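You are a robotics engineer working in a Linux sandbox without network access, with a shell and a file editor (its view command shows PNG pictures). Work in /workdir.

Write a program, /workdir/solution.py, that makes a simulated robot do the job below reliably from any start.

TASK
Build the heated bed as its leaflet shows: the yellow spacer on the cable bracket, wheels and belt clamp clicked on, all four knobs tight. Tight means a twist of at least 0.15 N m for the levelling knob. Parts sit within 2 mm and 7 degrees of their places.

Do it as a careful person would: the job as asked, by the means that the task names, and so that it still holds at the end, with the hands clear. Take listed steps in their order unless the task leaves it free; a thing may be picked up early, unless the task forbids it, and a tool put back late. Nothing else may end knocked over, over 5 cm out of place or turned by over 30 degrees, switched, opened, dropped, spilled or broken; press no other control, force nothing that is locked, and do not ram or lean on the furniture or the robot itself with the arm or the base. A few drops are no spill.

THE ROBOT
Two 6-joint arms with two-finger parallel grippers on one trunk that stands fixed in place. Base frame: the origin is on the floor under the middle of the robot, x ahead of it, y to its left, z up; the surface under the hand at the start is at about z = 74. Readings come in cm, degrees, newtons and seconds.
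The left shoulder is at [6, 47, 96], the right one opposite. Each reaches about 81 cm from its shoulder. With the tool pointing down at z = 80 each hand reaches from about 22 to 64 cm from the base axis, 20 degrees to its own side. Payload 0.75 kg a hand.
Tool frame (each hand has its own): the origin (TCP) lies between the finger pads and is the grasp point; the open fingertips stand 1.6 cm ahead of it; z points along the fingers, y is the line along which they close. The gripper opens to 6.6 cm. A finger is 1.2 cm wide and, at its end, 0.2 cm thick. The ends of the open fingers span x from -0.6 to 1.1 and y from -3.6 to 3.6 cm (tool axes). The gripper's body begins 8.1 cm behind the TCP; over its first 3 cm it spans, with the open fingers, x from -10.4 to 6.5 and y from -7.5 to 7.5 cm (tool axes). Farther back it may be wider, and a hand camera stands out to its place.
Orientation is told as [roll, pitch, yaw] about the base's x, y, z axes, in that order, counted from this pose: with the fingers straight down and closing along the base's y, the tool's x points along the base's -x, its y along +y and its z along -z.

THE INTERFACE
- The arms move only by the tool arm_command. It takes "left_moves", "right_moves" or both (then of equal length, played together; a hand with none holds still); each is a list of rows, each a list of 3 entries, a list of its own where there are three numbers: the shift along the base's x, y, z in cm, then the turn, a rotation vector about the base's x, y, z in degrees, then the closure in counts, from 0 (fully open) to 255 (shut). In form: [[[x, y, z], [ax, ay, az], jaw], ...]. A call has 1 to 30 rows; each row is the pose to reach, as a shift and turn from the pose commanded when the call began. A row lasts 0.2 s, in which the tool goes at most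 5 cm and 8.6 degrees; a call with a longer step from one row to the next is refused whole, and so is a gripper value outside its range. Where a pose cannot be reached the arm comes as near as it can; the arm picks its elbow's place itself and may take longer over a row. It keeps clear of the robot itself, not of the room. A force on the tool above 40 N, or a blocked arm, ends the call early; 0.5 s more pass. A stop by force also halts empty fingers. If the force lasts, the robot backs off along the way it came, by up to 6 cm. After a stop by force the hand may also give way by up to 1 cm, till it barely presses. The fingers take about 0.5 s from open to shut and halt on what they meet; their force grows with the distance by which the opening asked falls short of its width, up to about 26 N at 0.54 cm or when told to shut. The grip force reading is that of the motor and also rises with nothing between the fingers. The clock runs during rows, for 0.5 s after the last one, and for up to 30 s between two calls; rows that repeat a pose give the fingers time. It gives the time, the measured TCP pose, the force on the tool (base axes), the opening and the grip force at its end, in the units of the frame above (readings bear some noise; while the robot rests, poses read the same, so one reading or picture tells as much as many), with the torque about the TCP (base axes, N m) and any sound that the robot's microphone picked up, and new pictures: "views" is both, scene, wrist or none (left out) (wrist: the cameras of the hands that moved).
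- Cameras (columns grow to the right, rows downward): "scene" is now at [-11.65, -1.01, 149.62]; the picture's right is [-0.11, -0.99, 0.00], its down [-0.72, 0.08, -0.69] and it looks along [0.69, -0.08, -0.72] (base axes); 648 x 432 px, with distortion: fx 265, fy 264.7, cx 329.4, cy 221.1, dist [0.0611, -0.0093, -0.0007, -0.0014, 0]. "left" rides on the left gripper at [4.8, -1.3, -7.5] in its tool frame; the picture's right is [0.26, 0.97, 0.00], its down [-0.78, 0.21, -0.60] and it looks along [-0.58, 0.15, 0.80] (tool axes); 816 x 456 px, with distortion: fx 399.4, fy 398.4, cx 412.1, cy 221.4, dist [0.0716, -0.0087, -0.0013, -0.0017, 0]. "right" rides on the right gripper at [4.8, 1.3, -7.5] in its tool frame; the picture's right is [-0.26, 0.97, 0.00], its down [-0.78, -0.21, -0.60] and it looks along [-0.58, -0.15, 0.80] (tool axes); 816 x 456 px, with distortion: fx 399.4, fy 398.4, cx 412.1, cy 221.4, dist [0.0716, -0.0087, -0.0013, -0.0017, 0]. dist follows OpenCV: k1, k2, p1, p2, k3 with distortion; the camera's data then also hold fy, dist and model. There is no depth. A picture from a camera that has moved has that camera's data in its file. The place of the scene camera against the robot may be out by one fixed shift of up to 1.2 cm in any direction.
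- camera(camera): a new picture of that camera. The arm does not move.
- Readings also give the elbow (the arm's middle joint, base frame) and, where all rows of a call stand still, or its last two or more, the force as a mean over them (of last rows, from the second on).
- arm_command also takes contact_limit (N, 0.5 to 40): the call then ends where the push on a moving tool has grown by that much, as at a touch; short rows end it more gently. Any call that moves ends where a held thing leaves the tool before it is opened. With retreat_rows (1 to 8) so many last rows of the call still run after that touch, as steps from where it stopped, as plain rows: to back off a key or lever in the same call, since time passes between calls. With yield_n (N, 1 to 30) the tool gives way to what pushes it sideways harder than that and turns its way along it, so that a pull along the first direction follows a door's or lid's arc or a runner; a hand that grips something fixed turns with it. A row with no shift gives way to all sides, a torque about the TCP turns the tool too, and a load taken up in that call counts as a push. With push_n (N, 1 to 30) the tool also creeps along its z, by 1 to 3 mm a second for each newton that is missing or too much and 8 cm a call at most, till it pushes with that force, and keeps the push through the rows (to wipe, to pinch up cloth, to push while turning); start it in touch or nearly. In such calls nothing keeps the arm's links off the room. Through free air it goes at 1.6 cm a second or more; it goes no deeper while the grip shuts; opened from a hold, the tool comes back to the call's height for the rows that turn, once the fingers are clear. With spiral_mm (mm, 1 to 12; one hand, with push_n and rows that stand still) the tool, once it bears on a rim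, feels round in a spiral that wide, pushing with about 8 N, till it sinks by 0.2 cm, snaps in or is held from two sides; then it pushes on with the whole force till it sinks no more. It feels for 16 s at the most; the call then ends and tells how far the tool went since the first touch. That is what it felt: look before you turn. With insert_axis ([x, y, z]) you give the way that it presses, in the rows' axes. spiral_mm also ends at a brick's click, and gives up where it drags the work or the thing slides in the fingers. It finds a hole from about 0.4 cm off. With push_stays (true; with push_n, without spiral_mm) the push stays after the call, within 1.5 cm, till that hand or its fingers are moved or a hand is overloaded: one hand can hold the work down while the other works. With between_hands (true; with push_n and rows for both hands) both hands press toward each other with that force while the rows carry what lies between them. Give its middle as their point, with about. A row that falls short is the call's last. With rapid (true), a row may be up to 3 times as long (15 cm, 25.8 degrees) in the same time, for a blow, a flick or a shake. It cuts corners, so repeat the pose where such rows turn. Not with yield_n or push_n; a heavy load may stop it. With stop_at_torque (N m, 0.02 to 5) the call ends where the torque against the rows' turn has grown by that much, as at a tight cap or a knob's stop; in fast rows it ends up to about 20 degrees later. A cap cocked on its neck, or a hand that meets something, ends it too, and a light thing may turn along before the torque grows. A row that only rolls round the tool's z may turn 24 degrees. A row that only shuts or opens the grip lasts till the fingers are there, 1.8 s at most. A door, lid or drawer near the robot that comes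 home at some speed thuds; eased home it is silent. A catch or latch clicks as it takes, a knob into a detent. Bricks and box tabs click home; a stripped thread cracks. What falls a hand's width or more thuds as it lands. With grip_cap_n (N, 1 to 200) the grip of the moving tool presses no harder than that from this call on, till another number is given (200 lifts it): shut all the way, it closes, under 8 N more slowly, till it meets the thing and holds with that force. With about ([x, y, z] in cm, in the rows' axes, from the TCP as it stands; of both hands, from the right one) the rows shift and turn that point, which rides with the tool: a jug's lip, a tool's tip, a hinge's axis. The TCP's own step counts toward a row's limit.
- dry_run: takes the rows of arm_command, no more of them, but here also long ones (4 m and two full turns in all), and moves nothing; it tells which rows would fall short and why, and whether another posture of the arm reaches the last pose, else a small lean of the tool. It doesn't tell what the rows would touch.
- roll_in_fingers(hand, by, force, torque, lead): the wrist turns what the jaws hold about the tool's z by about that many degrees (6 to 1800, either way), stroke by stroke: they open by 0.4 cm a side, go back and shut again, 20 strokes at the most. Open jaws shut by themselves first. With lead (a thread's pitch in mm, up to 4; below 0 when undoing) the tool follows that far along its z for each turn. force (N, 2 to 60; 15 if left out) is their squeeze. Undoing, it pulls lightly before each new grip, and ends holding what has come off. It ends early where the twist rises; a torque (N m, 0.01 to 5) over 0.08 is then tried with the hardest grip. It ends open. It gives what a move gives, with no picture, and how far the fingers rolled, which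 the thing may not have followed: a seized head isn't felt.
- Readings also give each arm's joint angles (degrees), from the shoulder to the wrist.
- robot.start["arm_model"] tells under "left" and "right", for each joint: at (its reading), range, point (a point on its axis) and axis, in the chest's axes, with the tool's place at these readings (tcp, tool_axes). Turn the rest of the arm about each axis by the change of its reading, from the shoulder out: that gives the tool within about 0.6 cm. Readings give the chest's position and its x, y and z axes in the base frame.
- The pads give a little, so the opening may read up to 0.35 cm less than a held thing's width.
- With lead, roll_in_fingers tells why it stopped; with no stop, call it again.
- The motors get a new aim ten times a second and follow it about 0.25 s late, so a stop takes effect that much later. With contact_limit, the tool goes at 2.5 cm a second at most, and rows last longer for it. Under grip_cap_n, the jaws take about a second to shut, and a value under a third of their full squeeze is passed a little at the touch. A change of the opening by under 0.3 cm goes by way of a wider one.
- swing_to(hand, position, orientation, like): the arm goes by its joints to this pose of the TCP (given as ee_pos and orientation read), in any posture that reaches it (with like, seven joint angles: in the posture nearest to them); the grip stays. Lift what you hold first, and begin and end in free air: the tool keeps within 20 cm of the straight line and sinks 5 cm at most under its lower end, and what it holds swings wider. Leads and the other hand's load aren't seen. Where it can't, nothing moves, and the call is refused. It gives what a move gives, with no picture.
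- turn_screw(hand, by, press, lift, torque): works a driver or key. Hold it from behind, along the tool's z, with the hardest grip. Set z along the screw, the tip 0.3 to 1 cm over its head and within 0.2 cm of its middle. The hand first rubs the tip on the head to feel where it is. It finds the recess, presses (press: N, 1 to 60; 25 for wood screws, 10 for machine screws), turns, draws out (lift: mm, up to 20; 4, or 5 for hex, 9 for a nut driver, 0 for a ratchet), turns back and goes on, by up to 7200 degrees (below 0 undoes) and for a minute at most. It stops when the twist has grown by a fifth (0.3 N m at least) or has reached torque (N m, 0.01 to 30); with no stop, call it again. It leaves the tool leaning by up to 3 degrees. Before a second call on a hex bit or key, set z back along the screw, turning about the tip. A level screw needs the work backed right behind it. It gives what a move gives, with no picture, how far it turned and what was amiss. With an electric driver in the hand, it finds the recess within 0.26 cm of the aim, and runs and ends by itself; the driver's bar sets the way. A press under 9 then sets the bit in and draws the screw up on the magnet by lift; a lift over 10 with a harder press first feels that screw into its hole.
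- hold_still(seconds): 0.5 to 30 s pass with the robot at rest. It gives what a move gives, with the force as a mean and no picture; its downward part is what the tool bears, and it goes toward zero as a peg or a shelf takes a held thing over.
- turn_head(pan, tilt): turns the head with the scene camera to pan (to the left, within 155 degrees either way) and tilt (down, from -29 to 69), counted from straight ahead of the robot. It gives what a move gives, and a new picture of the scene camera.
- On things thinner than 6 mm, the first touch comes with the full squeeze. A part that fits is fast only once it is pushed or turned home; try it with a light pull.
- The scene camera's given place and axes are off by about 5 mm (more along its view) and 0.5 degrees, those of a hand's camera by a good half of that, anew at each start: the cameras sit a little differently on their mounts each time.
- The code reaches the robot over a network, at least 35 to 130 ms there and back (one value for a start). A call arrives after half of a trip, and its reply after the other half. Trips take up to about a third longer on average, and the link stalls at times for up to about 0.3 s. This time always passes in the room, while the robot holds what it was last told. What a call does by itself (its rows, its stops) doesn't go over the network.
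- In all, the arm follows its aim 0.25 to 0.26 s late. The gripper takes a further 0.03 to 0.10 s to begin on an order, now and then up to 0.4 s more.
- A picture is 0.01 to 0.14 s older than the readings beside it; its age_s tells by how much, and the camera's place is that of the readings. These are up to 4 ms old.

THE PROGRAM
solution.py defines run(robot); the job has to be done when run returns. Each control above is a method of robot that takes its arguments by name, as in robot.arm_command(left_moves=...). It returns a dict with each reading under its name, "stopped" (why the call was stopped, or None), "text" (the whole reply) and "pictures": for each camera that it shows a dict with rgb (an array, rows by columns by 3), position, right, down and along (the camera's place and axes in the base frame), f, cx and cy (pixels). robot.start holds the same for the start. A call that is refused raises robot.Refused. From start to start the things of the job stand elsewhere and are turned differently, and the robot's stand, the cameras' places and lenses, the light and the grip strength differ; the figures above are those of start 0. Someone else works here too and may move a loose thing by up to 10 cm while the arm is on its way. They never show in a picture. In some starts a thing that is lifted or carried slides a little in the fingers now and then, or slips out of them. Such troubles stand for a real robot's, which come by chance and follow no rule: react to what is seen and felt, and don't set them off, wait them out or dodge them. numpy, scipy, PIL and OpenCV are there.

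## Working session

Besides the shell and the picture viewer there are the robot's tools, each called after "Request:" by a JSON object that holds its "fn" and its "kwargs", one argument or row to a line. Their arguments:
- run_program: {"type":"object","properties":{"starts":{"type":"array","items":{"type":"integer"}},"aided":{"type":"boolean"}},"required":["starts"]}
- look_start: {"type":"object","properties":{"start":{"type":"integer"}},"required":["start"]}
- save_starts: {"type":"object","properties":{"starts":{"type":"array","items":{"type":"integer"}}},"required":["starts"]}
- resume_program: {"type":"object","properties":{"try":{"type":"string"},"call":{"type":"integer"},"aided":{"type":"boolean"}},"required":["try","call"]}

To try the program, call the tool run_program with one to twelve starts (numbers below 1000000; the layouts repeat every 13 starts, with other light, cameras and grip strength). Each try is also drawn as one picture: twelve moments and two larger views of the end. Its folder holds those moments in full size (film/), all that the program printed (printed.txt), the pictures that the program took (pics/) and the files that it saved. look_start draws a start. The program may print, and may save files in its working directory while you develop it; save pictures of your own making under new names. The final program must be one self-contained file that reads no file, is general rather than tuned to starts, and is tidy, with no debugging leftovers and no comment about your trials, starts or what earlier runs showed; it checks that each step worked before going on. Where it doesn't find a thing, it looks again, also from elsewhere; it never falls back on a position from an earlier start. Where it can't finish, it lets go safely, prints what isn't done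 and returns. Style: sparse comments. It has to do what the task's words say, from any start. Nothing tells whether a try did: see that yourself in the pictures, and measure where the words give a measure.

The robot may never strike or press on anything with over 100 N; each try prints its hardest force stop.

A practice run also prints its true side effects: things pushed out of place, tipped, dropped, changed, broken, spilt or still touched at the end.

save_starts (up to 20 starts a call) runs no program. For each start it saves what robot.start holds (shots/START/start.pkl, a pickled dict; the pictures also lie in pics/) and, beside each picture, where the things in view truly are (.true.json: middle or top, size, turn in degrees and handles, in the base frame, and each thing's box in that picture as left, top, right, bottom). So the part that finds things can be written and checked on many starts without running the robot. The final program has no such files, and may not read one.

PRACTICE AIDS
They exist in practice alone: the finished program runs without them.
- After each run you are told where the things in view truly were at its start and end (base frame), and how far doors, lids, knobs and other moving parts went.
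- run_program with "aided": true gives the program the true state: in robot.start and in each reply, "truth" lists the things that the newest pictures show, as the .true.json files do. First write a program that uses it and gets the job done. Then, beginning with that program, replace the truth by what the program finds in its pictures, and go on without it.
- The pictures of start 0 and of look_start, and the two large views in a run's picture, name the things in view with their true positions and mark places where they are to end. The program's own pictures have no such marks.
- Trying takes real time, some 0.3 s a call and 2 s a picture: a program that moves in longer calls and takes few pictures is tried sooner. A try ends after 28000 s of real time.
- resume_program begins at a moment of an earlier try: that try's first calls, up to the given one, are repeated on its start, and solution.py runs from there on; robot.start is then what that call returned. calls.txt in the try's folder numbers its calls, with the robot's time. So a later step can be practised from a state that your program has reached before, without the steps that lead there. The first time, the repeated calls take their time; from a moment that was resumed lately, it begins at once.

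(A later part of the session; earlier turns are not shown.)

```bash
cd /workdir && cat src/s1_geom.py src/s2_shape.py src/s3_parts.py
```

```text
"""Assembles the heated bed: bracket, spacers, carriage, wheels, belt clamp, knobs.

Units are cm and degrees. Poses are 4x4 matrices in the base frame.
"""
import copy
import itertools

import cv2
import numpy as np
from scipy.optimize import least_squares
from scipy.spatial import ConvexHull
from scipy.spatial.transform import Rotation

# ---------------------------------------------------------------- geometry

UP = np.array([0.0, 0.0, 1.0])
TOOL_DOWN = np.diag([-1.0, 1.0, -1.0])
norm = np.linalg.norm
inv = np.linalg.inv


def turn(vector):
    return cv2.Rodrigues(np.radians(np.asarray(vector, float)))[0]


def turn_of(R):
    return Rotation.from_matrix(R).as_rotvec(degrees=True)


def rot_y(angle):
    c, s = np.cos(np.radians(angle)), np.sin(np.radians(angle))
    return np.array([[c, 0, s], [0, 1, 0], [-s, 0, c]])


def rot_z(angle):
    c, s = np.cos(np.radians(angle)), np.sin(np.radians(angle))
    return np.array([[c, -s, 0], [s, c, 0], [0, 0, 1]])


def pose(position=(0, 0, 0), R=None):
    T = np.eye(4)
    T[:3, 3] = position
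    if R is not None:
        T[:3, :3] = R
    return T


def flat(x, y, z, yaw=0.0):
    return pose((x, y, z), rot_z(yaw))


def apply(T, points):
    return np.asarray(points, float) @ T[:3, :3].T + T[:3, 3]


def shifted(T, shift):
    return pose(T[:3, 3] + shift, T[:3, :3])


def nudged(T, delta):
    """T shifted by delta[:3] and turned about its own origin by delta[3:]."""
    return pose(T[:3, 3] + delta[:3], turn(delta[3:]) @ T[:3, :3])


def difference(A, B):
    return np.r_[A[:3, 3] - B[:3, 3], turn_of(A[:3, :3] @ B[:3, :3].T)]


def heading(v):
    return float(np.degrees(np.arctan2(v[1], v[0])))


def yaw_of(T):
    return heading(T[:3, 0])


def tilt_of(T):
    return float(np.degrees(np.arccos(np.clip(T[2, 2], -1, 1))))


def wrap(angle, period=360.0):
    return (angle + period / 2) % period - period / 2


def unit(v):
    return v / np.maximum(norm(v, axis=-1, keepdims=True), 1e-9)


def onto(a, b):
    """The least rotation that takes direction a to direction b."""
    axis = np.cross(a, b)
    return turn(unit(axis) * np.degrees(np.arctan2(norm(axis), a @ b)))


# ---------------------------------------------------------------- kinematics

UPPER_ARM, FOREARM, HAND, ELBOW_OFFSET = 30.59, 30.0, 19.975, 11.22
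REACH = 59.6
TABLE, CRUISE = 74.0, 83.0


def shoulder(side):
    """side is 1 for the right arm and -1 for the left one."""
    return np.array([6.0, -47.0 * side, 96.0])


def chain(side, q):
    """Tool pose, and a point on each joint's axis with that axis."""
    base = shoulder(side)
    A = rot_z(side * q[0])
    elbow = base + (A @ rot_y(q[1] + ELBOW_OFFSET))[:, 2] * UPPER_ARM
    B = A @ rot_y(q[1] + q[2])
    wrist = elbow + B[:, 2] * FOREARM
    C = B @ rot_z(side * q[3])
    R = C @ rot_y(q[4]) @ rot_z(side * q[5])
    points = np.array([base, base, elbow, wrist, wrist, wrist])
    axes = np.array([side * UP, A[:, 1], A[:, 1], side * B[:, 2], C[:, 1], side * R[:, 2]])
    return pose(wrist + R[:, 2] * HAND, R), points, axes


def forward(side, q):
    return chain(side, q)[0]


def stretch(side, T):
    return norm(T[:3, 3] - T[:3, 2] * HAND - shoulder(side))


def joints(side, T):
    w = T[:3, 3] - T[:3, 2] * HAND - shoulder(side)
    d = np.clip(norm(w), 1.0, UPPER_ARM + FOREARM - 1e-3)
    bend = np.degrees(np.arccos((d * d - UPPER_ARM ** 2 - FOREARM ** 2) / (2 * UPPER_ARM * FOREARM)))
    rise = np.degrees(np.arccos(w[2] / norm(w))
                      - np.arccos((d * d + UPPER_ARM ** 2 - FOREARM ** 2) / (2 * UPPER_ARM * d)))
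    W = (rot_z(heading(w)) @ rot_y(rise + bend)).T @ T[:3, :3]
    return np.array([side * heading(w), rise - ELBOW_OFFSET, bend + ELBOW_OFFSET, side * heading(W[:, 2]),
                     np.degrees(np.arccos(W[2, 2])), side * heading([-W[2, 0], W[2, 1]])])


# ---------------------------------------------------------------- shapes

def hull_planes(points):
    planes = ConvexHull(np.asarray(points, float)).equations
    return planes[np.unique(planes.round(4), axis=0, return_index=True)[1]]


def circle(centre, radius, count, start=0.0, sweep=360.0):
    closed = abs(sweep) >= 360
    a = np.radians(start + np.linspace(0, sweep, count, endpoint=not closed))
    return np.c_[centre[0] + radius * np.cos(a), centre[1] + radius * np.sin(a)]


def rectangle(x0, x1, y0, y1):
    return np.array([[x0, y0], [x1, y0], [x1, y1], [x0, y1]], float)


def rounded(before, centre, radius, after):
    """The outline from one corner round a disc, anticlockwise, to another corner."""
    first, last = (heading(p - centre) + sign * np.degrees(np.arccos(radius / norm(p - centre)))
                   for p, sign in ((np.array(before), 1), (np.array(after), -1)))
    return np.vstack([before, circle(centre, radius, 9, first, (last - first) % 360), after])


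class Shape:
    """Edge samples that a camera can match, and convex solids that hide them.

    A sample holds: point (3), tangent (3), lighter side (1 left of the tangent seen from
    above, -1 right, 0 unknown), and whether it is fine detail. A colour is a hue and a saturation.
    """

    def __init__(self, colour=None):
        self.colour = colour
        self.samples = np.zeros((0, 8))
        self.rods, self.rim = [], np.zeros((0, 8))
        self.corners, self.solids = [], []

    def solid(self, corners):
        self.corners.append(np.asarray(corners, float))
        self.solids.append(hull_planes(corners))

    def add(self, points, tangents, light=0, fine=False):
        rows = np.zeros((len(points), 8))
        rows[:, :3], rows[:, 3:6], rows[:, 6], rows[:, 7] = points, tangents, light, fine
        self.samples = np.vstack([self.samples, rows])

    def line(self, a, b, count, **kind):
        a, b = np.asarray(a, float), np.asarray(b, float)
        self.add(a + np.outer((np.arange(count) + 0.5) / count, b - a), unit(b - a), **kind)

    def loop(self, corners, z, count, closed=True, **kind):
        corners = np.c_[corners, np.full(len(corners), z)]
        for k in range(len(corners) - (not closed)):
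            self.line(corners[k], corners[(k + 1) % len(corners)], count, **kind)

    def ring(self, centre, radius, z, count, start=0.0, sweep=360.0, **kind):
        rim = circle(centre, radius, count, start, sweep)
        out = unit(rim - centre)
        self.add(np.c_[rim, np.full(count, z)], np.c_[-out[:, 1], out[:, 0], np.zeros(count)], **kind)

    def block(self, corners, z0, z1):
        self.solid([(x, y, z) for x, y in corners for z in (z0, z1)])

    def box(self, corners, z0, z1, count, **kind):
        self.block(corners, z0, z1)
        self.loop(corners, z0, count, **kind)
        self.loop(corners, z1, count, **kind)
        for x, y in corners:
            self.line((x, y, z0), (x, y, z1), max(2, count // 2), **kind)

    def rod(self, centre, radius, z0, z1, count, fine=False):
        self.block(circle(centre, radius, 20), z0, z1)
        self.rods.append((centre[0], centre[1], radius, z0, z1, count, fine))

    def slab(self, corners, top, count):
        """A dark slab, of whose sides only the outline shows: the top edge, or the foot where the side is seen."""
        edges = Shape()
        edges.loop(corners, top, count, light=-1)
        self.block(corners, 0, top)
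        self.rim = edges.samples

    def joined(self, other, T):
        """This shape with another one that stands upright on it at T."""
        both = Shape()
        rows = other.samples.copy()
        rows[:, :3], rows[:, 3:6] = apply(T, rows[:, :3]), rows[:, 3:6] @ T[:3, :3].T
        both.samples, both.rim = np.vstack([self.samples, rows]), self.rim
        both.rods = self.rods + [(*apply(T, (x, y, 0))[:2], radius, z0 + T[2, 3], z1 + T[2, 3], count, fine)
                                 for x, y, radius, z0, z1, count, fine in other.rods]
        both.corners = self.corners + [apply(T, corners) for corners in other.corners]
        both.solids = self.solids + [planes @ inv(T) for planes in other.solids]
        return both

    def seen_from(self, eye):
        """All samples, with the outlines that the slab and the rods have from the eye."""
        rim = self.rim.copy()
        rim[:, 2] *= np.cross(rim[:, 3:6], eye - rim[:, :3])[:, 2] > 0
        rows = [rim, self.samples]
        for x, y, radius, z0, z1, count, fine in self.rods:
            away = np.array([eye[0] - x, eye[1] - y])
            half = np.degrees(np.arccos(min(1.0, radius / max(norm(away), 1e-6))))
            for px, py in circle((x, y), radius, 2, heading(away) - half, 2 * half):
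                row = np.tile([px, py, 0, 0, 0, 1, 0, fine], (count, 1))
                row[:, 2] = z0 + (z1 - z0) * (np.arange(count) + 0.5) / count
                rows.append(row)
        return np.vstack(rows)


def hidden(eye, points, solids, margin):
    """Which points have one of the solids, grown by the margin, between them and the eye."""
    rays = points - eye
    covered = np.zeros(len(points), bool)
    for planes in solids:
        rate = rays @ planes[:, :3].T
        gap = margin - planes[:, :3] @ eye - planes[:, 3]
        along = gap / np.where(np.abs(rate) < 1e-9, 1e-9, rate)
        enter = np.where(rate <= -1e-9, along, 0.0).max(axis=1)
        leave = np.where(rate > -1e-9, along, 1.0).min(axis=1)
        covered |= (enter < leave) & (enter < 1)
    return covered


# ---------------------------------------------------------------- the kit and the gripper

PLATE_HALF, PLATE_TOP, DECK, SCREW_TOP = 11.75, 0.3, 2.1, 3.6
SCREWS = np.array([(-8.5, 8.5), (8.5, 8.5), (8.5, -8.5), (-8.5, -8.5)])
STUDS = np.array([(-3.1, 4.0), (3.1, 4.0), (3.1, -4.0), (-3.1, -4.0)])
CARRIAGE_TOP, STUD_SHOULDER, STUD_TOP, PIN_TOP = 0.4, 1.1, 2.1, 1.1
FINGERTIP, PAD_MIDDLE, OPEN = 1.6, 0.35, 6.6
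WOOD, REST_TOP = (33, 0.35), 1.8


def plate_shape():
    """Its y axis points to the edge with the connector, which stands beside the first screw."""
    shape = Shape()
    shape.slab(rectangle(-PLATE_HALF, PLATE_HALF, -PLATE_HALF, PLATE_HALF), PLATE_TOP, 64)
    for screw in SCREWS:
        shape.rod(screw, 0.195, PLATE_TOP + 0.1, SCREW_TOP - 0.1, 12)
    connector = rectangle(-6.6, -5.0, 9.12, 10.12)
    shape.box(connector, PLATE_TOP, 0.92, 4, fine=True)
    shape.block(connector, 0.92, 1.12)
    lanes = np.linspace(7.084, -7.042, 25)
    for k, y in enumerate(lanes):
        for sign in (1, -1):
            shape.line((-9.8, y - 0.15 * sign, PLATE_TOP), (9.8, y - 0.15 * sign, PLATE_TOP), 12,
                       light=sign, fine=True)
        if k < 24:
            end = (-1) ** k
            shape.line((10.5 * end, lanes[k + 1], PLATE_TOP), (10.5 * end, y, PLATE_TOP), 3, light=end, fine=True)
            shape.line((10.2 * end, lanes[k + 1], PLATE_TOP), (10.2 * end, y, PLATE_TOP), 1, light=-end, fine=True)
    return shape


def carriage_shape():
    """The two pins stand on its y axis."""
    shape = Shape()
    arm = rounded((4.798, 3.104), SCREWS[1], 1.196, (3.893, 5.598))
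    mirrors = np.sign(SCREWS)
    shape.block(np.vstack([arm[[0, -1]] * mirror for mirror in mirrors]), 0, CARRIAGE_TOP)
    for mirror, screw, stud in zip(mirrors, SCREWS, STUDS):
        shape.block(arm * mirror, 0, CARRIAGE_TOP)
        shape.loop(arm[:2] * mirror, CARRIAGE_TOP, 12, closed=False)
        shape.loop(arm[1:-1] * mirror, CARRIAGE_TOP, 1, closed=False)
        shape.loop(arm[-2:] * mirror, CARRIAGE_TOP, 12, closed=False)
        shape.ring(screw, 0.25, CARRIAGE_TOP, 8, fine=True)
        shape.box(circle(stud, 0.52, 6, 30), CARRIAGE_TOP, STUD_SHOULDER, 2, fine=True)
        shape.rod(stud, 0.25, STUD_SHOULDER, STUD_TOP - 0.2, 4, fine=True)
        shape.ring(stud, 0.15, STUD_TOP, 6, fine=True)
    for sign in (1, -1):
        shape.loop(arm[0] * [[sign, 1], [sign, -1]], CARRIAGE_TOP, 20, closed=False)
        shape.loop(arm[-1] * [[1, sign], [-1, sign]], CARRIAGE_TOP, 24, closed=False)
        shape.rod((0, 1.1 * sign), 0.15, CARRIAGE_TOP, PIN_TOP - 0.1, 3, fine=True)
        shape.ring((0, 1.1 * sign), 0.1, PIN_TOP, 5, fine=True)
    return shape


def bracket_shape():
    """Its origin is the hole; mounted, its axes are those of the plate."""
    shape = Shape((-141, 0.48))
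    outline = np.vstack([rounded((1.4, 2.1), np.zeros(2), 1.0, (4.0, 0.1)), (4.0, 2.1)])
    shape.block(outline, 0, 0.3)
    shape.block(rectangle(1.6, 3.8, 2.1, 4.8), 0, 0.3)
    for z in (0, 0.3):
        shape.loop(outline[:2], z, 6, closed=False)
        shape.loop(outline[1:-2], z, 1, closed=False)
        shape.loop(outline[-3:], z, 7, closed=False)
        shape.line((2.0, 4.8, z), (3.4, 4.8, z), 3)
    shape.ring((0, 0), 0.225, 0.3, 10, fine=True)
    shape.loop(rectangle(1.86, 3.55, 0.55, 1.64), 0.3, 4)
    for x in (1.6, 3.4):
        shape.box(rectangle(x, x + 0.4, 2.2, 4.8), 0, 1.4, 3)
    return shape


def spacer_shape(height, colour):
    shape = Shape(colour)
    shape.rod((0, 0), 0.785, 0, height, 7)
    shape.ring((0, 0), 0.78, 0.04, 28)
    shape.ring((0, 0), 0.785, height - 0.01, 28)
    shape.ring((0, 0), 0.225, height - 0.01, 12, fine=True, light=-1)
    return shape


def wheel_shape():
    shape = Shape()
    shape.rod((0, 0), 1.19, 0.21, 0.79, 3)
    shape.block(circle((0, 0), 0.98, 20), 0, 1.0)
    for radius, z in ((0.98, 0), (1.19, 0.21), (1.19, 0.79), (0.98, 1.0)):
        shape.ring((0, 0), radius, z, 24, fine=radius < 1)
    shape.ring((0, 0), 0.757, 1.0, 32, light=1)
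    shape.ring((0, 0), 0.29, 1.0, 12, fine=True, light=-1)
    return shape


def clamp_shape():
    shape = Shape((122, 0.33))
    shape.box(rectangle(-0.7, 0.7, -1.8, 1.8), 0, 0.8, 5)
    for x in (-0.7, 0.13):
        shape.box(rectangle(x, x + 0.57, -1.8, 1.8), 0.8, 1.4, 5)
    return shape


def knob_shape():
    shape = Shape((3, 0.6))
    lobes = circle((0, 0), 2.25 + 0.13 * np.cos(np.arange(48) * np.pi / 2), 48)
    shape.loop(lobes, 1.4, 2)
    shape.loop(lobes, 0.3, 1)
    for first in (0, 4):
        shape.block(lobes[(np.arange(48) + 1 - first) % 8 < 3], 0.3, 1.4)
    shape.block(circle((0, 0), 0.9, 12), 0, 0.3)
    shape.ring((0, 0), 0.395, 1.4, 16, fine=True)
    shape.ring((0, 0), 0.235, 1.4, 12, fine=True, light=-1)
    return shape


def screw_shape():
    shape = Shape()
    shape.rod((0, 0), 0.195, PLATE_TOP, SCREW_TOP, 12)
    return shape


def finger_shape(width):
    wedge = ([(x, y, FINGERTIP) for x in (-0.08, 0.82) for y in (0, 0.2)]
             + [(x, y, -3.6) for x in (-2.05, 2.0) for y in (0.5, 2.2)])
    root = [(x, y, z) for x, z in ((2, -3.5), (-2.05, -3.5), (2.85, -4.5), (3.2, -5.5), (3, -6.8), (-3.3, -6.8))
            for y in (0.5 if x < 0 else 0.75, 2.3)]
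    shape = Shape()
    for sign in (1, -1):
        for points in (wedge, root):
            shape.solid([(x, sign * (y + width / 2), z) for x, y, z in points])
    return shape


def gripper_points(closed, opened):
    """Points on the fingers as they go from one opening to the other, and on the gripper's body."""
    fingers = [(0.37 + u * (0.45 + back * (0.23 if u > 0 else 0.38)), sign * y, FINGERTIP - back)
               for back in np.r_[np.arange(0, 3, 0.3), np.arange(3, 8.5, 0.7)]
               for u in np.linspace(-1, 1, 5) for sign in (1, -1)
               for y in np.linspace(closed / 2, opened / 2 + min(0.2 + 0.39 * back, 2.3), 6)]
    body = [(x, y, z) for x in np.linspace(-10.4, 6.5, 22) for y in np.linspace(-7.5, 7.5, 20)
            for z in (-8.1, -9.5, -11, -13) if z == -8.1 or x in (-10.4, 6.5) or abs(y) == 7.5]
    camera = [(x, y, -7.0) for x in (3.5, 4.5, 5.5, 6.5) for y in np.linspace(-3.5, 3.5, 9)]
    return np.array(fingers + body + camera)


class Pinch:
    """Where a part is gripped, in its own frame.

    The fingertips come to the point, the tool faces one of the headings, and the part lies at pad on the tool's x.
    """

    def __init__(self, width, headings, point=(0, 0, 0.45), pad=PAD_MIDDLE, cost=0):
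        self.width, self.headings, self.pad, self.cost = width, headings, pad, cost
        self.point = np.array(point, float)

    def hold(self, facing, lean):
        """The tool's pose in the part's frame."""
        R = rot_z(facing) @ rot_y(-lean) @ TOOL_DOWN
        rise = 0.4 * np.cos(np.radians(lean)) + 0.35 * abs(np.sin(np.radians(lean)))
        return pose(self.point + rise * UP - R @ [self.pad, 0, FINGERTIP - 0.4], R)

    def opening(self, skew=0):
        return min(OPEN, self.width + 1.8 + abs(skew) / 30)


class Kind:
    """A sort of part. It looks the same after a turn by the period (0: any turn).

    It is mounted with its first pinch, by a tool that leans by no more than the given angle.
    """

    def __init__(self, name, shape, period, lean, *pinches):
        self.name, self.shape, self.period, self.lean, self.pinches = name, shape, period, lean, pinches
        self.corners = np.vstack(shape.corners)
        self.height = self.corners[:, 2].max()
        self.middle = (self.corners.min(axis=0) + self.corners.max(axis=0)) / 2
        self.radius = norm((self.corners - self.middle)[:, :2], axis=1).max()


PLATE = plate_shape()
ALL_ROUND = range(0, 360, 15)
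BRACKET = Kind("bracket", bracket_shape(), 360, 25,
               Pinch(2.2, (90, 270), (2.7, 3.3, 0.45)), Pinch(2.6, (0, 180), (1.8, 3.5, 0.5), cost=3))
SHORT_SPACER = Kind("yellow spacer", spacer_shape(1.5, (47, 0.6)), 0, 15, Pinch(1.6, ALL_ROUND))
TALL_SPACER = Kind("orange spacer", spacer_shape(1.8, (16, 0.6)), 0, 15, Pinch(1.6, ALL_ROUND))
CARRIAGE = Kind("carriage", carriage_shape(), 180, 10, Pinch(2.5, (0, 180), (0, 0, CARRIAGE_TOP + 0.15)))
WHEEL = Kind("wheel", wheel_shape(), 0, 15, Pinch(2.35, ALL_ROUND, (0, 0, 0.35)))
CLAMP = Kind("belt clamp", clamp_shape(), 180, 15, Pinch(1.4, (90, 270)), Pinch(3.6, (0, 180), cost=3))
KNOB = Kind("knob", knob_shape(), 30, 0, Pinch(4.65, range(15, 360, 30), pad=0.05))
SCREW = Kind("screw", screw_shape(), 0, 20, Pinch(0.4, ALL_ROUND, (0, 0, SCREW_TOP - 0.7)))
KINDS = (BRACKET, SHORT_SPACER, TALL_SPACER, CARRIAGE, WHEEL, CLAMP, KNOB)
```

```bash
cd /workdir && cat src/s4_vision.py src/s5_arm.py
```

```text
# ---------------------------------------------------------------- pictures

class View:
    """An undistorted picture, the camera's pose, and the solids known to stand in its way."""

    def __init__(self, picture, camera=None, screens=()):
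        rgb = np.asarray(picture["rgb"])[:, :, :3].astype(np.float32) / 255
        self.K = np.array([[picture["f"], 0, picture["cx"]],
                           [0, picture.get("fy", picture["f"]), picture["cy"]], [0, 0, 1]])
        self.size = rgb.shape[1], rgb.shape[0]
        dist = np.asarray(picture.get("dist", np.zeros(5)), float)
        u, v = cv2.initUndistortRectifyMap(self.K, dist, None, self.K, self.size, cv2.CV_32FC1)
        self.rgb = np.clip(cv2.remap(rgb, u, v, cv2.INTER_CUBIC, borderMode=cv2.BORDER_REPLICATE), 0, 1)
        self.valid = (u > 2) & (v > 2) & (u < self.size[0] - 3) & (v < self.size[1] - 3)
        self.lab = cv2.GaussianBlur(cv2.cvtColor(self.rgb, cv2.COLOR_RGB2Lab), (0, 0), 0.7)
        self.camera = stated_pose(picture) if camera is None else camera
        self.screens = list(screens)
        self.slopes, self.tints, self.outlines = {}, {}, False

    @property
    def eye(self):
        return self.camera[:3, 3]

    def local(self, points):
        return (points - self.eye) @ self.camera[:3, :3]

    def project(self, points):
        p = self.local(np.asarray(points, float))
        return p[..., :2] / np.maximum(p[..., 2:], 0.5) * self.K[[0, 1], [0, 1]] + self.K[:2, 2]

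    def cast(self, pixels, z):
        """Where the rays through these pixels meet the level z."""
        p = (np.asarray(pixels, float) - self.K[:2, 2]) / self.K[[0, 1], [0, 1]]
        rays = np.concatenate([p, np.ones_like(p[..., :1])], axis=-1) @ self.camera[:3, :3].T
        return self.eye + rays * (z - self.eye[2]) / np.minimum(rays[..., 2:], -1e-3)

    def within(self, pixels):
        u, v = np.moveaxis(np.rint(pixels).astype(int), -1, 0)
        inside = (u >= 0) & (v >= 0) & (u < self.size[0]) & (v < self.size[1])
        return inside & self.valid[v * inside, u * inside]

    def shows(self, points, others=()):
        points = np.atleast_2d(np.asarray(points, float))
        clear = self.within(self.project(points)) & (self.local(points)[:, 2] > 1)
        for shape, T, margin in [*self.screens, *others]:
            back = inv(T)
            clear[clear] = ~hidden(apply(back, self.eye), apply(back, points[clear]), shape.solids, margin)
        return clear

    def chroma(self):
        """Hue and saturation as a complex number for each pixel, with the colour cast taken out."""
        if None not in self.tints:
            rgb = cv2.GaussianBlur(self.rgb, (0, 0), 0.7)
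            some = rgb[::4, ::4].reshape(-1, 3)
            grey = some[(np.ptp(some, axis=1) < 0.22 * some.max(axis=1)) & (some.max(axis=1) > 0.25)]
            if len(grey) > 200:
                rgb = rgb * np.median(grey.mean(axis=1, keepdims=True) / grey, axis=0)
            self.tints[None] = rgb @ np.exp(2j * np.pi / 3 * np.arange(3)).astype(np.complex64) / (rgb.max(axis=2) + 0.08)
        return self.tints[None]

    def tint(self, colour):
        """How much each pixel has of the colour, from 0 to 1."""
        if colour not in self.tints:
            share = self.chroma() * np.complex64(np.exp(-1j * np.radians(colour[0])) / colour[1])
            self.tints[colour] = np.clip(1.6 * (share.real - 1.5 * np.abs(share.imag)) - 0.2, 0, 1)
        return self.tints[colour]

    def tinted(self, shape):
        """The view in which a coloured shape is matched by its outline alone."""
        if shape.colour is None:
            return self
        view = copy.copy(self)
        view.lab, view.slopes, view.outlines = self.tint(shape.colour)[..., None] * np.float32([30, 0, 0]), {}, True
        return view

    def slope(self, blur):
        """Colour gradients, scaled so that a step gives about its height."""
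        if blur not in self.slopes:
            soft = cv2.GaussianBlur(self.lab, (0, 0), blur) * float(1.25 * np.hypot(blur, 1.0))
            self.slopes[blur] = np.stack([cv2.Sobel(soft, cv2.CV_32F, 1, 0, ksize=1),
                                          cv2.Sobel(soft, cv2.CV_32F, 0, 1, ksize=1)], axis=2)
        return self.slopes[blur]


def stated_pose(picture):
    axes = np.array([picture["right"], picture["down"], picture["along"]], float).T
    u, _, vt = np.linalg.svd(axes)
    return pose(picture["position"], u @ vt)


def sample(image, pixels):
    pixels = pixels.astype(np.float32)
    return cv2.remap(image, pixels[..., 0], pixels[..., 1], cv2.INTER_LINEAR, borderMode=cv2.BORDER_REPLICATE)


def edges_in(view, shape, T, others=(), fine=True):
    """The shape's visible samples: rows of its table, points, pixels, normals and lighter sides."""
    eye = apply(inv(T), view.eye)
    rows = shape.seen_from(eye)
    index = np.flatnonzero(fine | (rows[:, 7] == 0))
    index = index[view.shows(apply(T, rows[index, :3]), others)]
    index = index[~hidden(eye, rows[index, :3], shape.solids, -0.02)]
    points = apply(T, rows[index, :3])
    pixels = view.project(points)
    along = view.project(points + 0.01 * rows[index, 3:6] @ T[:3, :3].T) - pixels
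    normals = unit(np.c_[along[:, 1], -along[:, 0]])
    light = rows[index, 6]
    if not view.outlines:
        return index, points, pixels, normals, light
    ahead, behind = (hidden(eye, apply(inv(T), view.cast(pixels + step * normals, T[2, 3] - 4)), shape.solids, 0)
                     for step in (1.5, -1.5))
    return [column[ahead != behind] for column in (index, points, pixels, normals, ahead * 2.0 - 1)]


def strength(change, light):
    """How well a colour change across an edge fits it, from 0 to 1."""
    height = np.where(light == 0, norm(change, axis=-1), np.maximum(change[..., 0] * light, 0))
    return height ** 2 / (height ** 2 + 4.0 ** 2), height


def edge_peaks(view, pixels, normals, light, span):
    """Offsets along each normal at which the picture has an edge, and how clear each one is."""
    steps = np.arange(-span - 1, span + 1.01, 0.5)
    line = pixels[:, None] + steps[None, :, None] * normals[:, None]
    side = normals[:, None, ::-1] * [1, -1]
    profile = sum(sample(view.lab, line + k * side) for k in (-1.5, 0, 1.5)) / 3
    clear, height = strength(3.0 * (profile[:, 2:] - profile[:, :-2]), light[:, None])
    before, here, after = height[:, :-2], height[:, 1:-1], height[:, 2:]
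    peak = (here > before) & (here >= after) & (here > 1.2)
    offsets = steps[2:-2] + 0.25 * (before - after) / np.minimum(before - 2 * here + after, -1e-6) * peak
    return offsets, peak * clear[:, 1:-1] * np.sqrt(here / np.maximum(height.max(axis=1, keepdims=True), 1e-6))


def nearest_peak(offsets, clear, expected, width):
    score = clear * np.exp(-0.5 * ((offsets - expected[:, None]) / width) ** 2)
    best = score.argmax(axis=1)
    rows = np.arange(len(best))
    return offsets[rows, best], score[rows, best]


def pixel_rates(view, points, normals, pivot):
    """Pixels moved along the normals per cm of shift and per degree of turn about the pivot."""
    p = view.local(points)
    n = normals * view.K[[0, 1], [0, 1]] / p[:, 2:]
    push = np.c_[n, -(n * p[:, :2]).sum(axis=1) / p[:, 2]] @ view.camera[:3, :3].T
    return np.c_[push, np.radians(np.cross(points - pivot, push))]


def belief(shift, angle, axes=None):
    """Information matrix of a pose known to within these spreads along and about the axes."""
    frame = np.kron(np.eye(2), np.eye(3) if axes is None else axes)
    spread = np.r_[np.broadcast_to(shift, 3), np.broadcast_to(angle, 3)]
    return frame @ np.diag(spread ** -2.0) @ frame.T


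class Fit:
    """A fitted pose, the share of the visible edges that match, and what the picture adds to the prior."""

    def __init__(self, T, match=0.0, count=0, information=np.zeros((6, 6))):
        self.T, self.match, self.count, self.information = T, match, count, information


def fit(view, shape, T, prior, mean=None, spans=(6, 3, 2, 2), others=()):
    """Moves the shape from T until its edges lie on those of the picture."""
    mean = T if mean is None else mean
    for span in spans:
        _, points, pixels, normals, light = edges_in(view, shape, T, others, fine=span <= 3)
        if len(points) < 8:
            return Fit(T)
        offsets, clear = edge_peaks(view, pixels, normals, light, span + 1)
        rates = pixel_rates(view, points, normals, T[:3, 3])
        away, delta = difference(T, mean), np.zeros(6)
        for width in span * np.array([0.8, 0.6, 0.5, 0.4, 0.4]):
            found, weight = nearest_peak(offsets, clear, rates @ delta, width)
            scale = 1 / (0.15 * span) ** 2 / (1 + weight.sum() / 12)
            information = scale * (rates.T * weight) @ rates
            delta = np.linalg.solve(information + prior, scale * (rates.T * weight) @ found - prior @ away)
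        T = nudged(T, delta)
    return Fit(T, float(weight.mean()), len(points), information)


def sweep(view, shape, starts, shifts, blur, others=(), fine=False, most=160):
    """Scores every start pose under every shift; returns (score, pose) of each start's best, best first."""
    slope, best = view.slope(blur), []
    for T in starts:
        _, points, _, normals, light = edges_in(view, shape, T, others, fine)
        if len(points) < 8:
            continue
        some = np.linspace(0, len(points) - 1, min(most, len(points))).astype(int)
        pixels = view.project(points[some][None] + shifts[:, None])
        inside = view.within(pixels)
        u, v = np.moveaxis(np.rint(pixels).astype(int), -1, 0) * inside
        g, n = slope[v, u], normals[some].astype(np.float32)
        across = g[:, :, 0] * n[:, :1] + g[:, :, 1] * n[:, 1:]
        along = norm(g[:, :, 0] * n[:, 1:] - g[:, :, 1] * n[:, :1], axis=-1)
        height = np.maximum(strength(across, light[some])[1] - along, 0)
        score = (inside * height / (height + 10.0)).mean(axis=1)
        best.append((float(score.max()), shifted(T, shifts[score.argmax()])))
    return sorted(best, key=lambda item: -item[0])


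def grid(radius, step, axes=np.eye(3)[:2]):
    ticks = np.arange(-int(radius / step), int(radius / step) + 1) * step
    flat_grid = np.array(list(itertools.product(ticks, ticks)))
    return flat_grid[norm(flat_grid, axis=1) <= radius + 1e-6] @ axes


def search(view, shape, starts, shifts, blur, prior, mean=None, others=()):
    """The best fit from the first start pose or from the best place of a sweep."""
    rough = view.tinted(shape)
    swept = [T for _, T in sweep(rough, shape, starts, shifts, blur, others)[:1]]
    tries = [(starts[0], (3, 2, 2))] + [(T, (2.5 * blur + 3, 4, 3, 2, 2)) for T in starts[:1] + swept]
    best = max((fit(rough, shape, T, prior, mean, spans, others) for T, spans in tries), key=lambda found: found.match)
    if rough is not view and best.count:
        sharp = fit(view, shape, best.T, prior, mean, (2, 1.5, 1.5), others)
        best = Fit(sharp.T, min(sharp.match, 1.7 * best.match), sharp.count)
    return best


# ---------------------------------------------------------------- arms

class Trouble(Exception):
    pass


class Link:
    """The robot, its latest readings, and how many snaps it has heard."""

    def __init__(self, robot):
        self.robot, self.reply, self.snaps = robot, robot.start, 0

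    def call(self, name, **arguments):
        try:
            reply = getattr(self.robot, name)(**arguments)
        except self.robot.Refused as refusal:
            raise Trouble(f"{name} was refused: {refusal}") from None
        self.reply = {**self.reply, **reply}
        self.snaps += any(sound in str(reply.get("heard")) for sound in ("snap", "click"))
        return reply


class Arm:
    """Works in true poses: the calibration links them to the motors' readings, the lag model to the commands."""

    FRICTION = np.array([0.22, 0.78, 0.5, 0.1, 0.12, 0.25])
    SOFTNESS = np.array([0, 0.00216, 0.00252, 0.055, 0.0155, 0])
    LOW = TABLE + 3.5
    LOWEST = np.array([-170, -100, 20, -120, 8, -168])
    HIGHEST = np.array([170, 69.5, 172, 120, 122, 168])

    def __init__(self, link, name):
        self.link, self.name, self.side = link, name, 1 if name == "right" else -1
        self.stated_mount = inv(self.reading()) @ stated_pose(link.robot.start["pictures"][name])
        self.calibrate(np.zeros(15))
        self.doubt = 0.5
        self.load = self.held = self.first_held = self.pinch = None
        self.way, self.creep = np.ones(6), self.FRICTION.copy()
        self.learnt, self.habits = np.zeros((2, 6)), np.zeros((2, 6))
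        self.aim = forward(self.side, self.motors() - self.sag(self.motors()))
        if norm(difference(self.aim, pose(R=TOOL_DOWN))[3:]) < 1.0:
            self.aim[:3, :3] = TOOL_DOWN
        self.jaw = 0

    def calibrate(self, values):
        self.calibration = values
        self.offsets, self.base = values[:6], pose(values[12:15])
        self.mount = nudged(self.stated_mount, values[6:12])

    def read(self, key):
        return np.array(self.link.reply[f"{self.name}_{key}"], float)

    def reading(self):
        R = Rotation.from_euler("xyz", self.read("orientation"), degrees=True).as_matrix()
        return pose(self.read("ee_pos"), R @ TOOL_DOWN)

    def motors(self):
        return joints(self.side, self.reading())

    def tool_at(self, q):
        return self.base @ forward(self.side, q + self.offsets)

    @property
    def tool(self):
        return self.tool_at(self.motors())

    @property
    def width(self):
        return float(self.read("width"))

    @property
    def holding(self):
        return bool(self.load) and self.width > 0.6 * self.pinch.width

    def solve(self, T):
        q = joints(self.side, inv(self.base) @ T) - self.offsets
        q[5] = wrap(q[5])
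        return q

    def reaches(self, T, limit=REACH):
        q = self.solve(T)
        return (stretch(self.side, inv(self.base) @ T) < limit
                and bool(np.all((q > self.LOWEST) & (q < self.HIGHEST))))

    def posed(self, point, roll=0.0, lean=0.0):
        """Tool at the point, leaning away from the shoulder, rolled from where the camera is on the near side."""
        return pose(point, rot_z(heading(point - shoulder(self.side))) @ rot_y(-lean) @ rot_z(roll) @ TOOL_DOWN)

    def sag(self, q):
        T, points, axes = chain(self.side, q)
        weights = np.where(np.arange(6)[:, None] < 3, points[3], T[:3, 3])
        levers = (axes * np.cross(weights - points, -UP)).sum(axis=1)
        return levers * [0, 0.026, 0.025, 0.035, 0.016, 0]

    def lag(self, q, way):
        """How far the joints stay from their command while they slide this way."""
        return self.sag(q) - self.FRICTION * way + self.learnt[(way > 0).astype(int), np.arange(6)]

    def rows(self, commands):
        """Joint commands as poses that are no further apart than a row may go."""
        last, poses = joints(self.side, self.aim), []
        for q in commands:
            step = difference(forward(self.side, q), forward(self.side, last))
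            count = int(max(norm(step[:3]) / 4.3, norm(step[3:]) / 7.8)) + 1
            poses += [forward(self.side, last + (q - last) * (k + 1) / count) for k in range(count)]
            last = q
        return poses

    def relative(self, poses):
        steps = [difference(T, self.aim) for T in poses]
        return [[step[:3].tolist(), step[3:].tolist(), int(self.jaw)] for step in steps]

    def play(self, poses, **options):
        """Runs one call; returns whether it ended at the torque asked for. Any other stop is trouble."""
        reply = self.link.call("arm_command", **{f"{self.name}_moves": self.relative(poses)}, **options)
        self.aim = poses[-1]
        stopped = reply["stopped"] or ("out of reach" in reply["text"] and "a pose was out of reach")
        if stopped:
            q = self.motors()
            self.aim = forward(self.side, q - self.sag(q))
            if not ("stop_at_torque" in options and "torque" in stopped):
                raise Trouble(f"the {self.name} arm stopped: {stopped}")
        return bool(stopped)

    def send(self, commands):
        poses = self.rows(commands)
        for k in range(0, len(poses), 28):
            self.play(poses[k:k + 28])

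    def roll(self, angle, step, **options):
        """Turns the wrist alone; clockwise, seen from above, for a positive angle."""
        count = max(1, int(np.ceil(abs(angle) / step)))
        return self.play([self.aim @ flat(0, 0, 0, angle * (k + 1) / count) for k in range(count)], **options)

    def push(self, shift, step):
        """Shifts the command, which the tool follows as far as nothing holds it."""
        count = int(norm(shift) / step) + 1
        poses = [shifted(self.aim, shift * (k + 1) / count) for k in range(count)]
        self.send([joints(self.side, T) for T in poses + poses[-1:]])

    def line(self, start, end, step):
        """Joint poses on a straight line; the wrist rolls evenly."""
        A, B = self.tool_at(start), self.tool_at(end)
        count = int(max(norm(B[:3, 3] - A[:3, 3]) / step, np.abs(end - start)[3:].max() / 7.0)) + 1
        path = []
        for s in np.arange(1, count + 1) / count:
            axis = unit(A[:3, 2] * (1 - s) + B[:3, 2] * s)
            q = self.solve(pose(A[:3, 3] * (1 - s) + B[:3, 3] * s, onto(A[:3, 2], axis) @ A[:3, :3]))
            q[5] = start[5] * (1 - s) + end[5] * s
            path.append(q)
        return path

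    def plan(self, targets, step):
        """Commands that take the tool through the targets, and the way each joint slides last."""
        last, way = self.motors(), self.way.copy()
        turned, commands = last.copy(), []
        for target in targets:
            end = self.solve(target)
            for q in self.line(last, end, step):
                way = np.where((q - turned) * way < -0.12, -way, way)
                turned = np.where((q - turned) * way > 0, q, turned)
                commands.append(q - self.lag(q, way))
            last = end
        return commands, way

    def move(self, *targets, step=3.5, rest=1, free=True):
        commands, self.way = self.plan(targets, step)
        before = self.motors()
        self.send(commands + commands[-1:] * rest)
        error = self.motors() - self.solve(targets[-1])
        slid = free * (np.abs(self.motors() - before) > 2.0)
        self.learnt[(self.way > 0).astype(int), np.arange(6)] += 0.3 * np.clip(error, -0.5, 0.5) * slid

    def lift(self, height):
        self.move(shifted(self.tool, height * UP), step=1.0, rest=0, free=False)

    def land(self, T, trim, shaken, sink=0.0, rise=2.5):
        """Comes down on T, always in the same manner, so that friction acts alike each time.

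        Near the table, where the elbow would hardly move, the stroke slants outward. The shaken joints, which
        the stroke doesn't move, are first slid into place from one side.
        """
        q = self.solve(T)
        low = T[2, 3] < self.LOW
        back = UP - 0.22 * low * unit((T[:3, 3] - shoulder(self.side)) * [1, 1, 0])
        self.way = np.array([1.0, 1, -1 if low else 1, 1, -1, 1])
        end = forward(self.side, q + trim - self.lag(q, self.way * [0, 1, 1, 1, 1, 1]))
        heights = [*np.arange(rise, 0.2 - sink, -0.5), -sink]
        top, *stroke = [joints(self.side, shifted(end, z * back)) for z in heights]
        shake = 1.4 * shaken * np.array([1, 0, 0, 1, 0, 1])
        before = [top, top - shake, top - shake, top - shake / 2, top, top] if shake.any() else [top] * 3
        self.send(before + stroke + stroke[-1:])

    def correction(self, T, point, tolerance):
        """How many tolerances a point of the tool is off, and the change of the fewest joints that mends that."""
        _, points, axes = chain(self.side, self.motors() + self.offsets)
        miss = difference(self.tool @ pose(point), T @ pose(point)) / tolerance
        rates = np.c_[np.radians(np.cross(axes, apply(self.tool, point) - points)), axes].T / tolerance[:, None]
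        for more in ([], [3], [5], [3, 5], [0, 3, 5]):
            used, change = [1, 2, 4, *more], np.zeros(6)
            normal = rates[:, used].T @ rates[:, used] + 0.3 * np.eye(len(used))
            change[used] = np.linalg.solve(normal, -rates[:, used].T @ miss)
            if norm(miss + rates @ change) < 0.7:
                break
        return norm(miss), change

    def settle(self, T, point, tolerance, tries=5, trim=None, landed=False):
        """Lands on T until the point is within the tolerance; returns the joints' trim, to be given next time."""
        fresh, habit = trim is None, self.habits[int(T[2, 3] < self.LOW)]
        shaken, trim = np.array([0, 0, 0, 1, 0, 1]) * (not landed), habit.copy() if fresh else trim
        for attempt in range(tries):
            if attempt or not landed:
                self.land(T, trim, shaken)
            miss, change = self.correction(T, point, np.asarray(tolerance))
            if fresh and not attempt:
                habit += 0.4 * np.clip(change, -0.4, 0.4) * [0, 1, 1, 0, 1, 0]
            say('   land', difference(self.tool @ pose(point), T @ pose(point)), round(miss, 1), change)
            if miss < 1 or attempt == tries - 1:
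                break
            shaken, trim = change != 0, trim + (0.8 if attempt < 2 else 0.5) * change
        return trim

    def steady(self):
        """After a landing, raises the command to where friction holds nothing, so that the tool won't creep."""
        self.send([joints(self.side, self.aim) - self.creep * [0, 1, 1, 0, 0, 0]])

    def unload(self):
        """Lifts by the shoulder alone, which takes the weight off before the tool can drag anything sideways."""
        self.send([joints(self.side, self.aim) - [0, angle, 0, 0, 0, 0] for angle in (1.5, 3, 3)])

    def press(self, start, force):
        """Bears straight down with about this force on what the tool touches under the joint command start."""
        T, points, axes = chain(self.side, self.motors())
        give = self.SOFTNESS * (axes * np.cross(T[:3, 3] - points, -UP)).sum(axis=1)
        now = joints(self.side, self.aim)
        self.send([now + (start + force * give - now) * s for s in (0.25, 0.5, 0.75, 1, 1, 1)])

    def set_jaw(self, width):
        self.jaw = int(round(255 * np.clip(1 - width / OPEN, 0, 1)))

    def grip(self, width):
        self.set_jaw(width)
        self.play([self.aim] * 3)

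    def allowed(self, T):
        """Whether the arm can come down to T without meeting the robot itself."""
        path = [shifted(T, max(2.0, CRUISE - T[2, 3]) * UP), shifted(T, (-1.3, 0, 2.5)), shifted(T, (-1.0, 0, -0.5))]
        commands = self.line(self.motors(), self.solve(path[0]), 12.0)[1::3] + [self.solve(P) for P in path]
        poses = [forward(self.side, q - self.sag(q)) for q in commands]
        return "fall short" not in self.link.call("dry_run", **{f"{self.name}_moves": self.relative(poses)})["text"]

    def travel(self, T):
        """Goes to T over everything that lies on the table."""
        ends = [self.tool, T]
        far = norm((ends[0] - T)[:2, 3]) > 1.0 or norm(difference(*ends)[3:]) > 10
        self.move(*[shifted(P, (CRUISE - P[2, 3]) * UP) for P in ends if far and P[2, 3] < CRUISE], T)

    def look(self):
        picture = self.link.call("camera", camera=self.name)["pictures"][self.name]
        if self.load:
            self.load.T = self.tool @ self.held
        return View(picture, self.tool @ self.mount, [(finger_shape(self.width), self.tool, self.doubt)])

    def viewing(self, point, distance, roll=0.0, lean=0.0, above=0.15):
        """A reachable tool pose from which the camera sees the point ahead of the fingers."""
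        sight = self.mount[:3, 3] + distance * unit(self.mount[:3, 2] - above * self.mount[:3, 1])
        for more in range(0, 60, 3):
            T = self.posed(np.asarray(point, float), roll, lean + more)
            T = shifted(T, -T[:3, :3] @ sight)
            if self.reaches(T):
                return T
        return None
```

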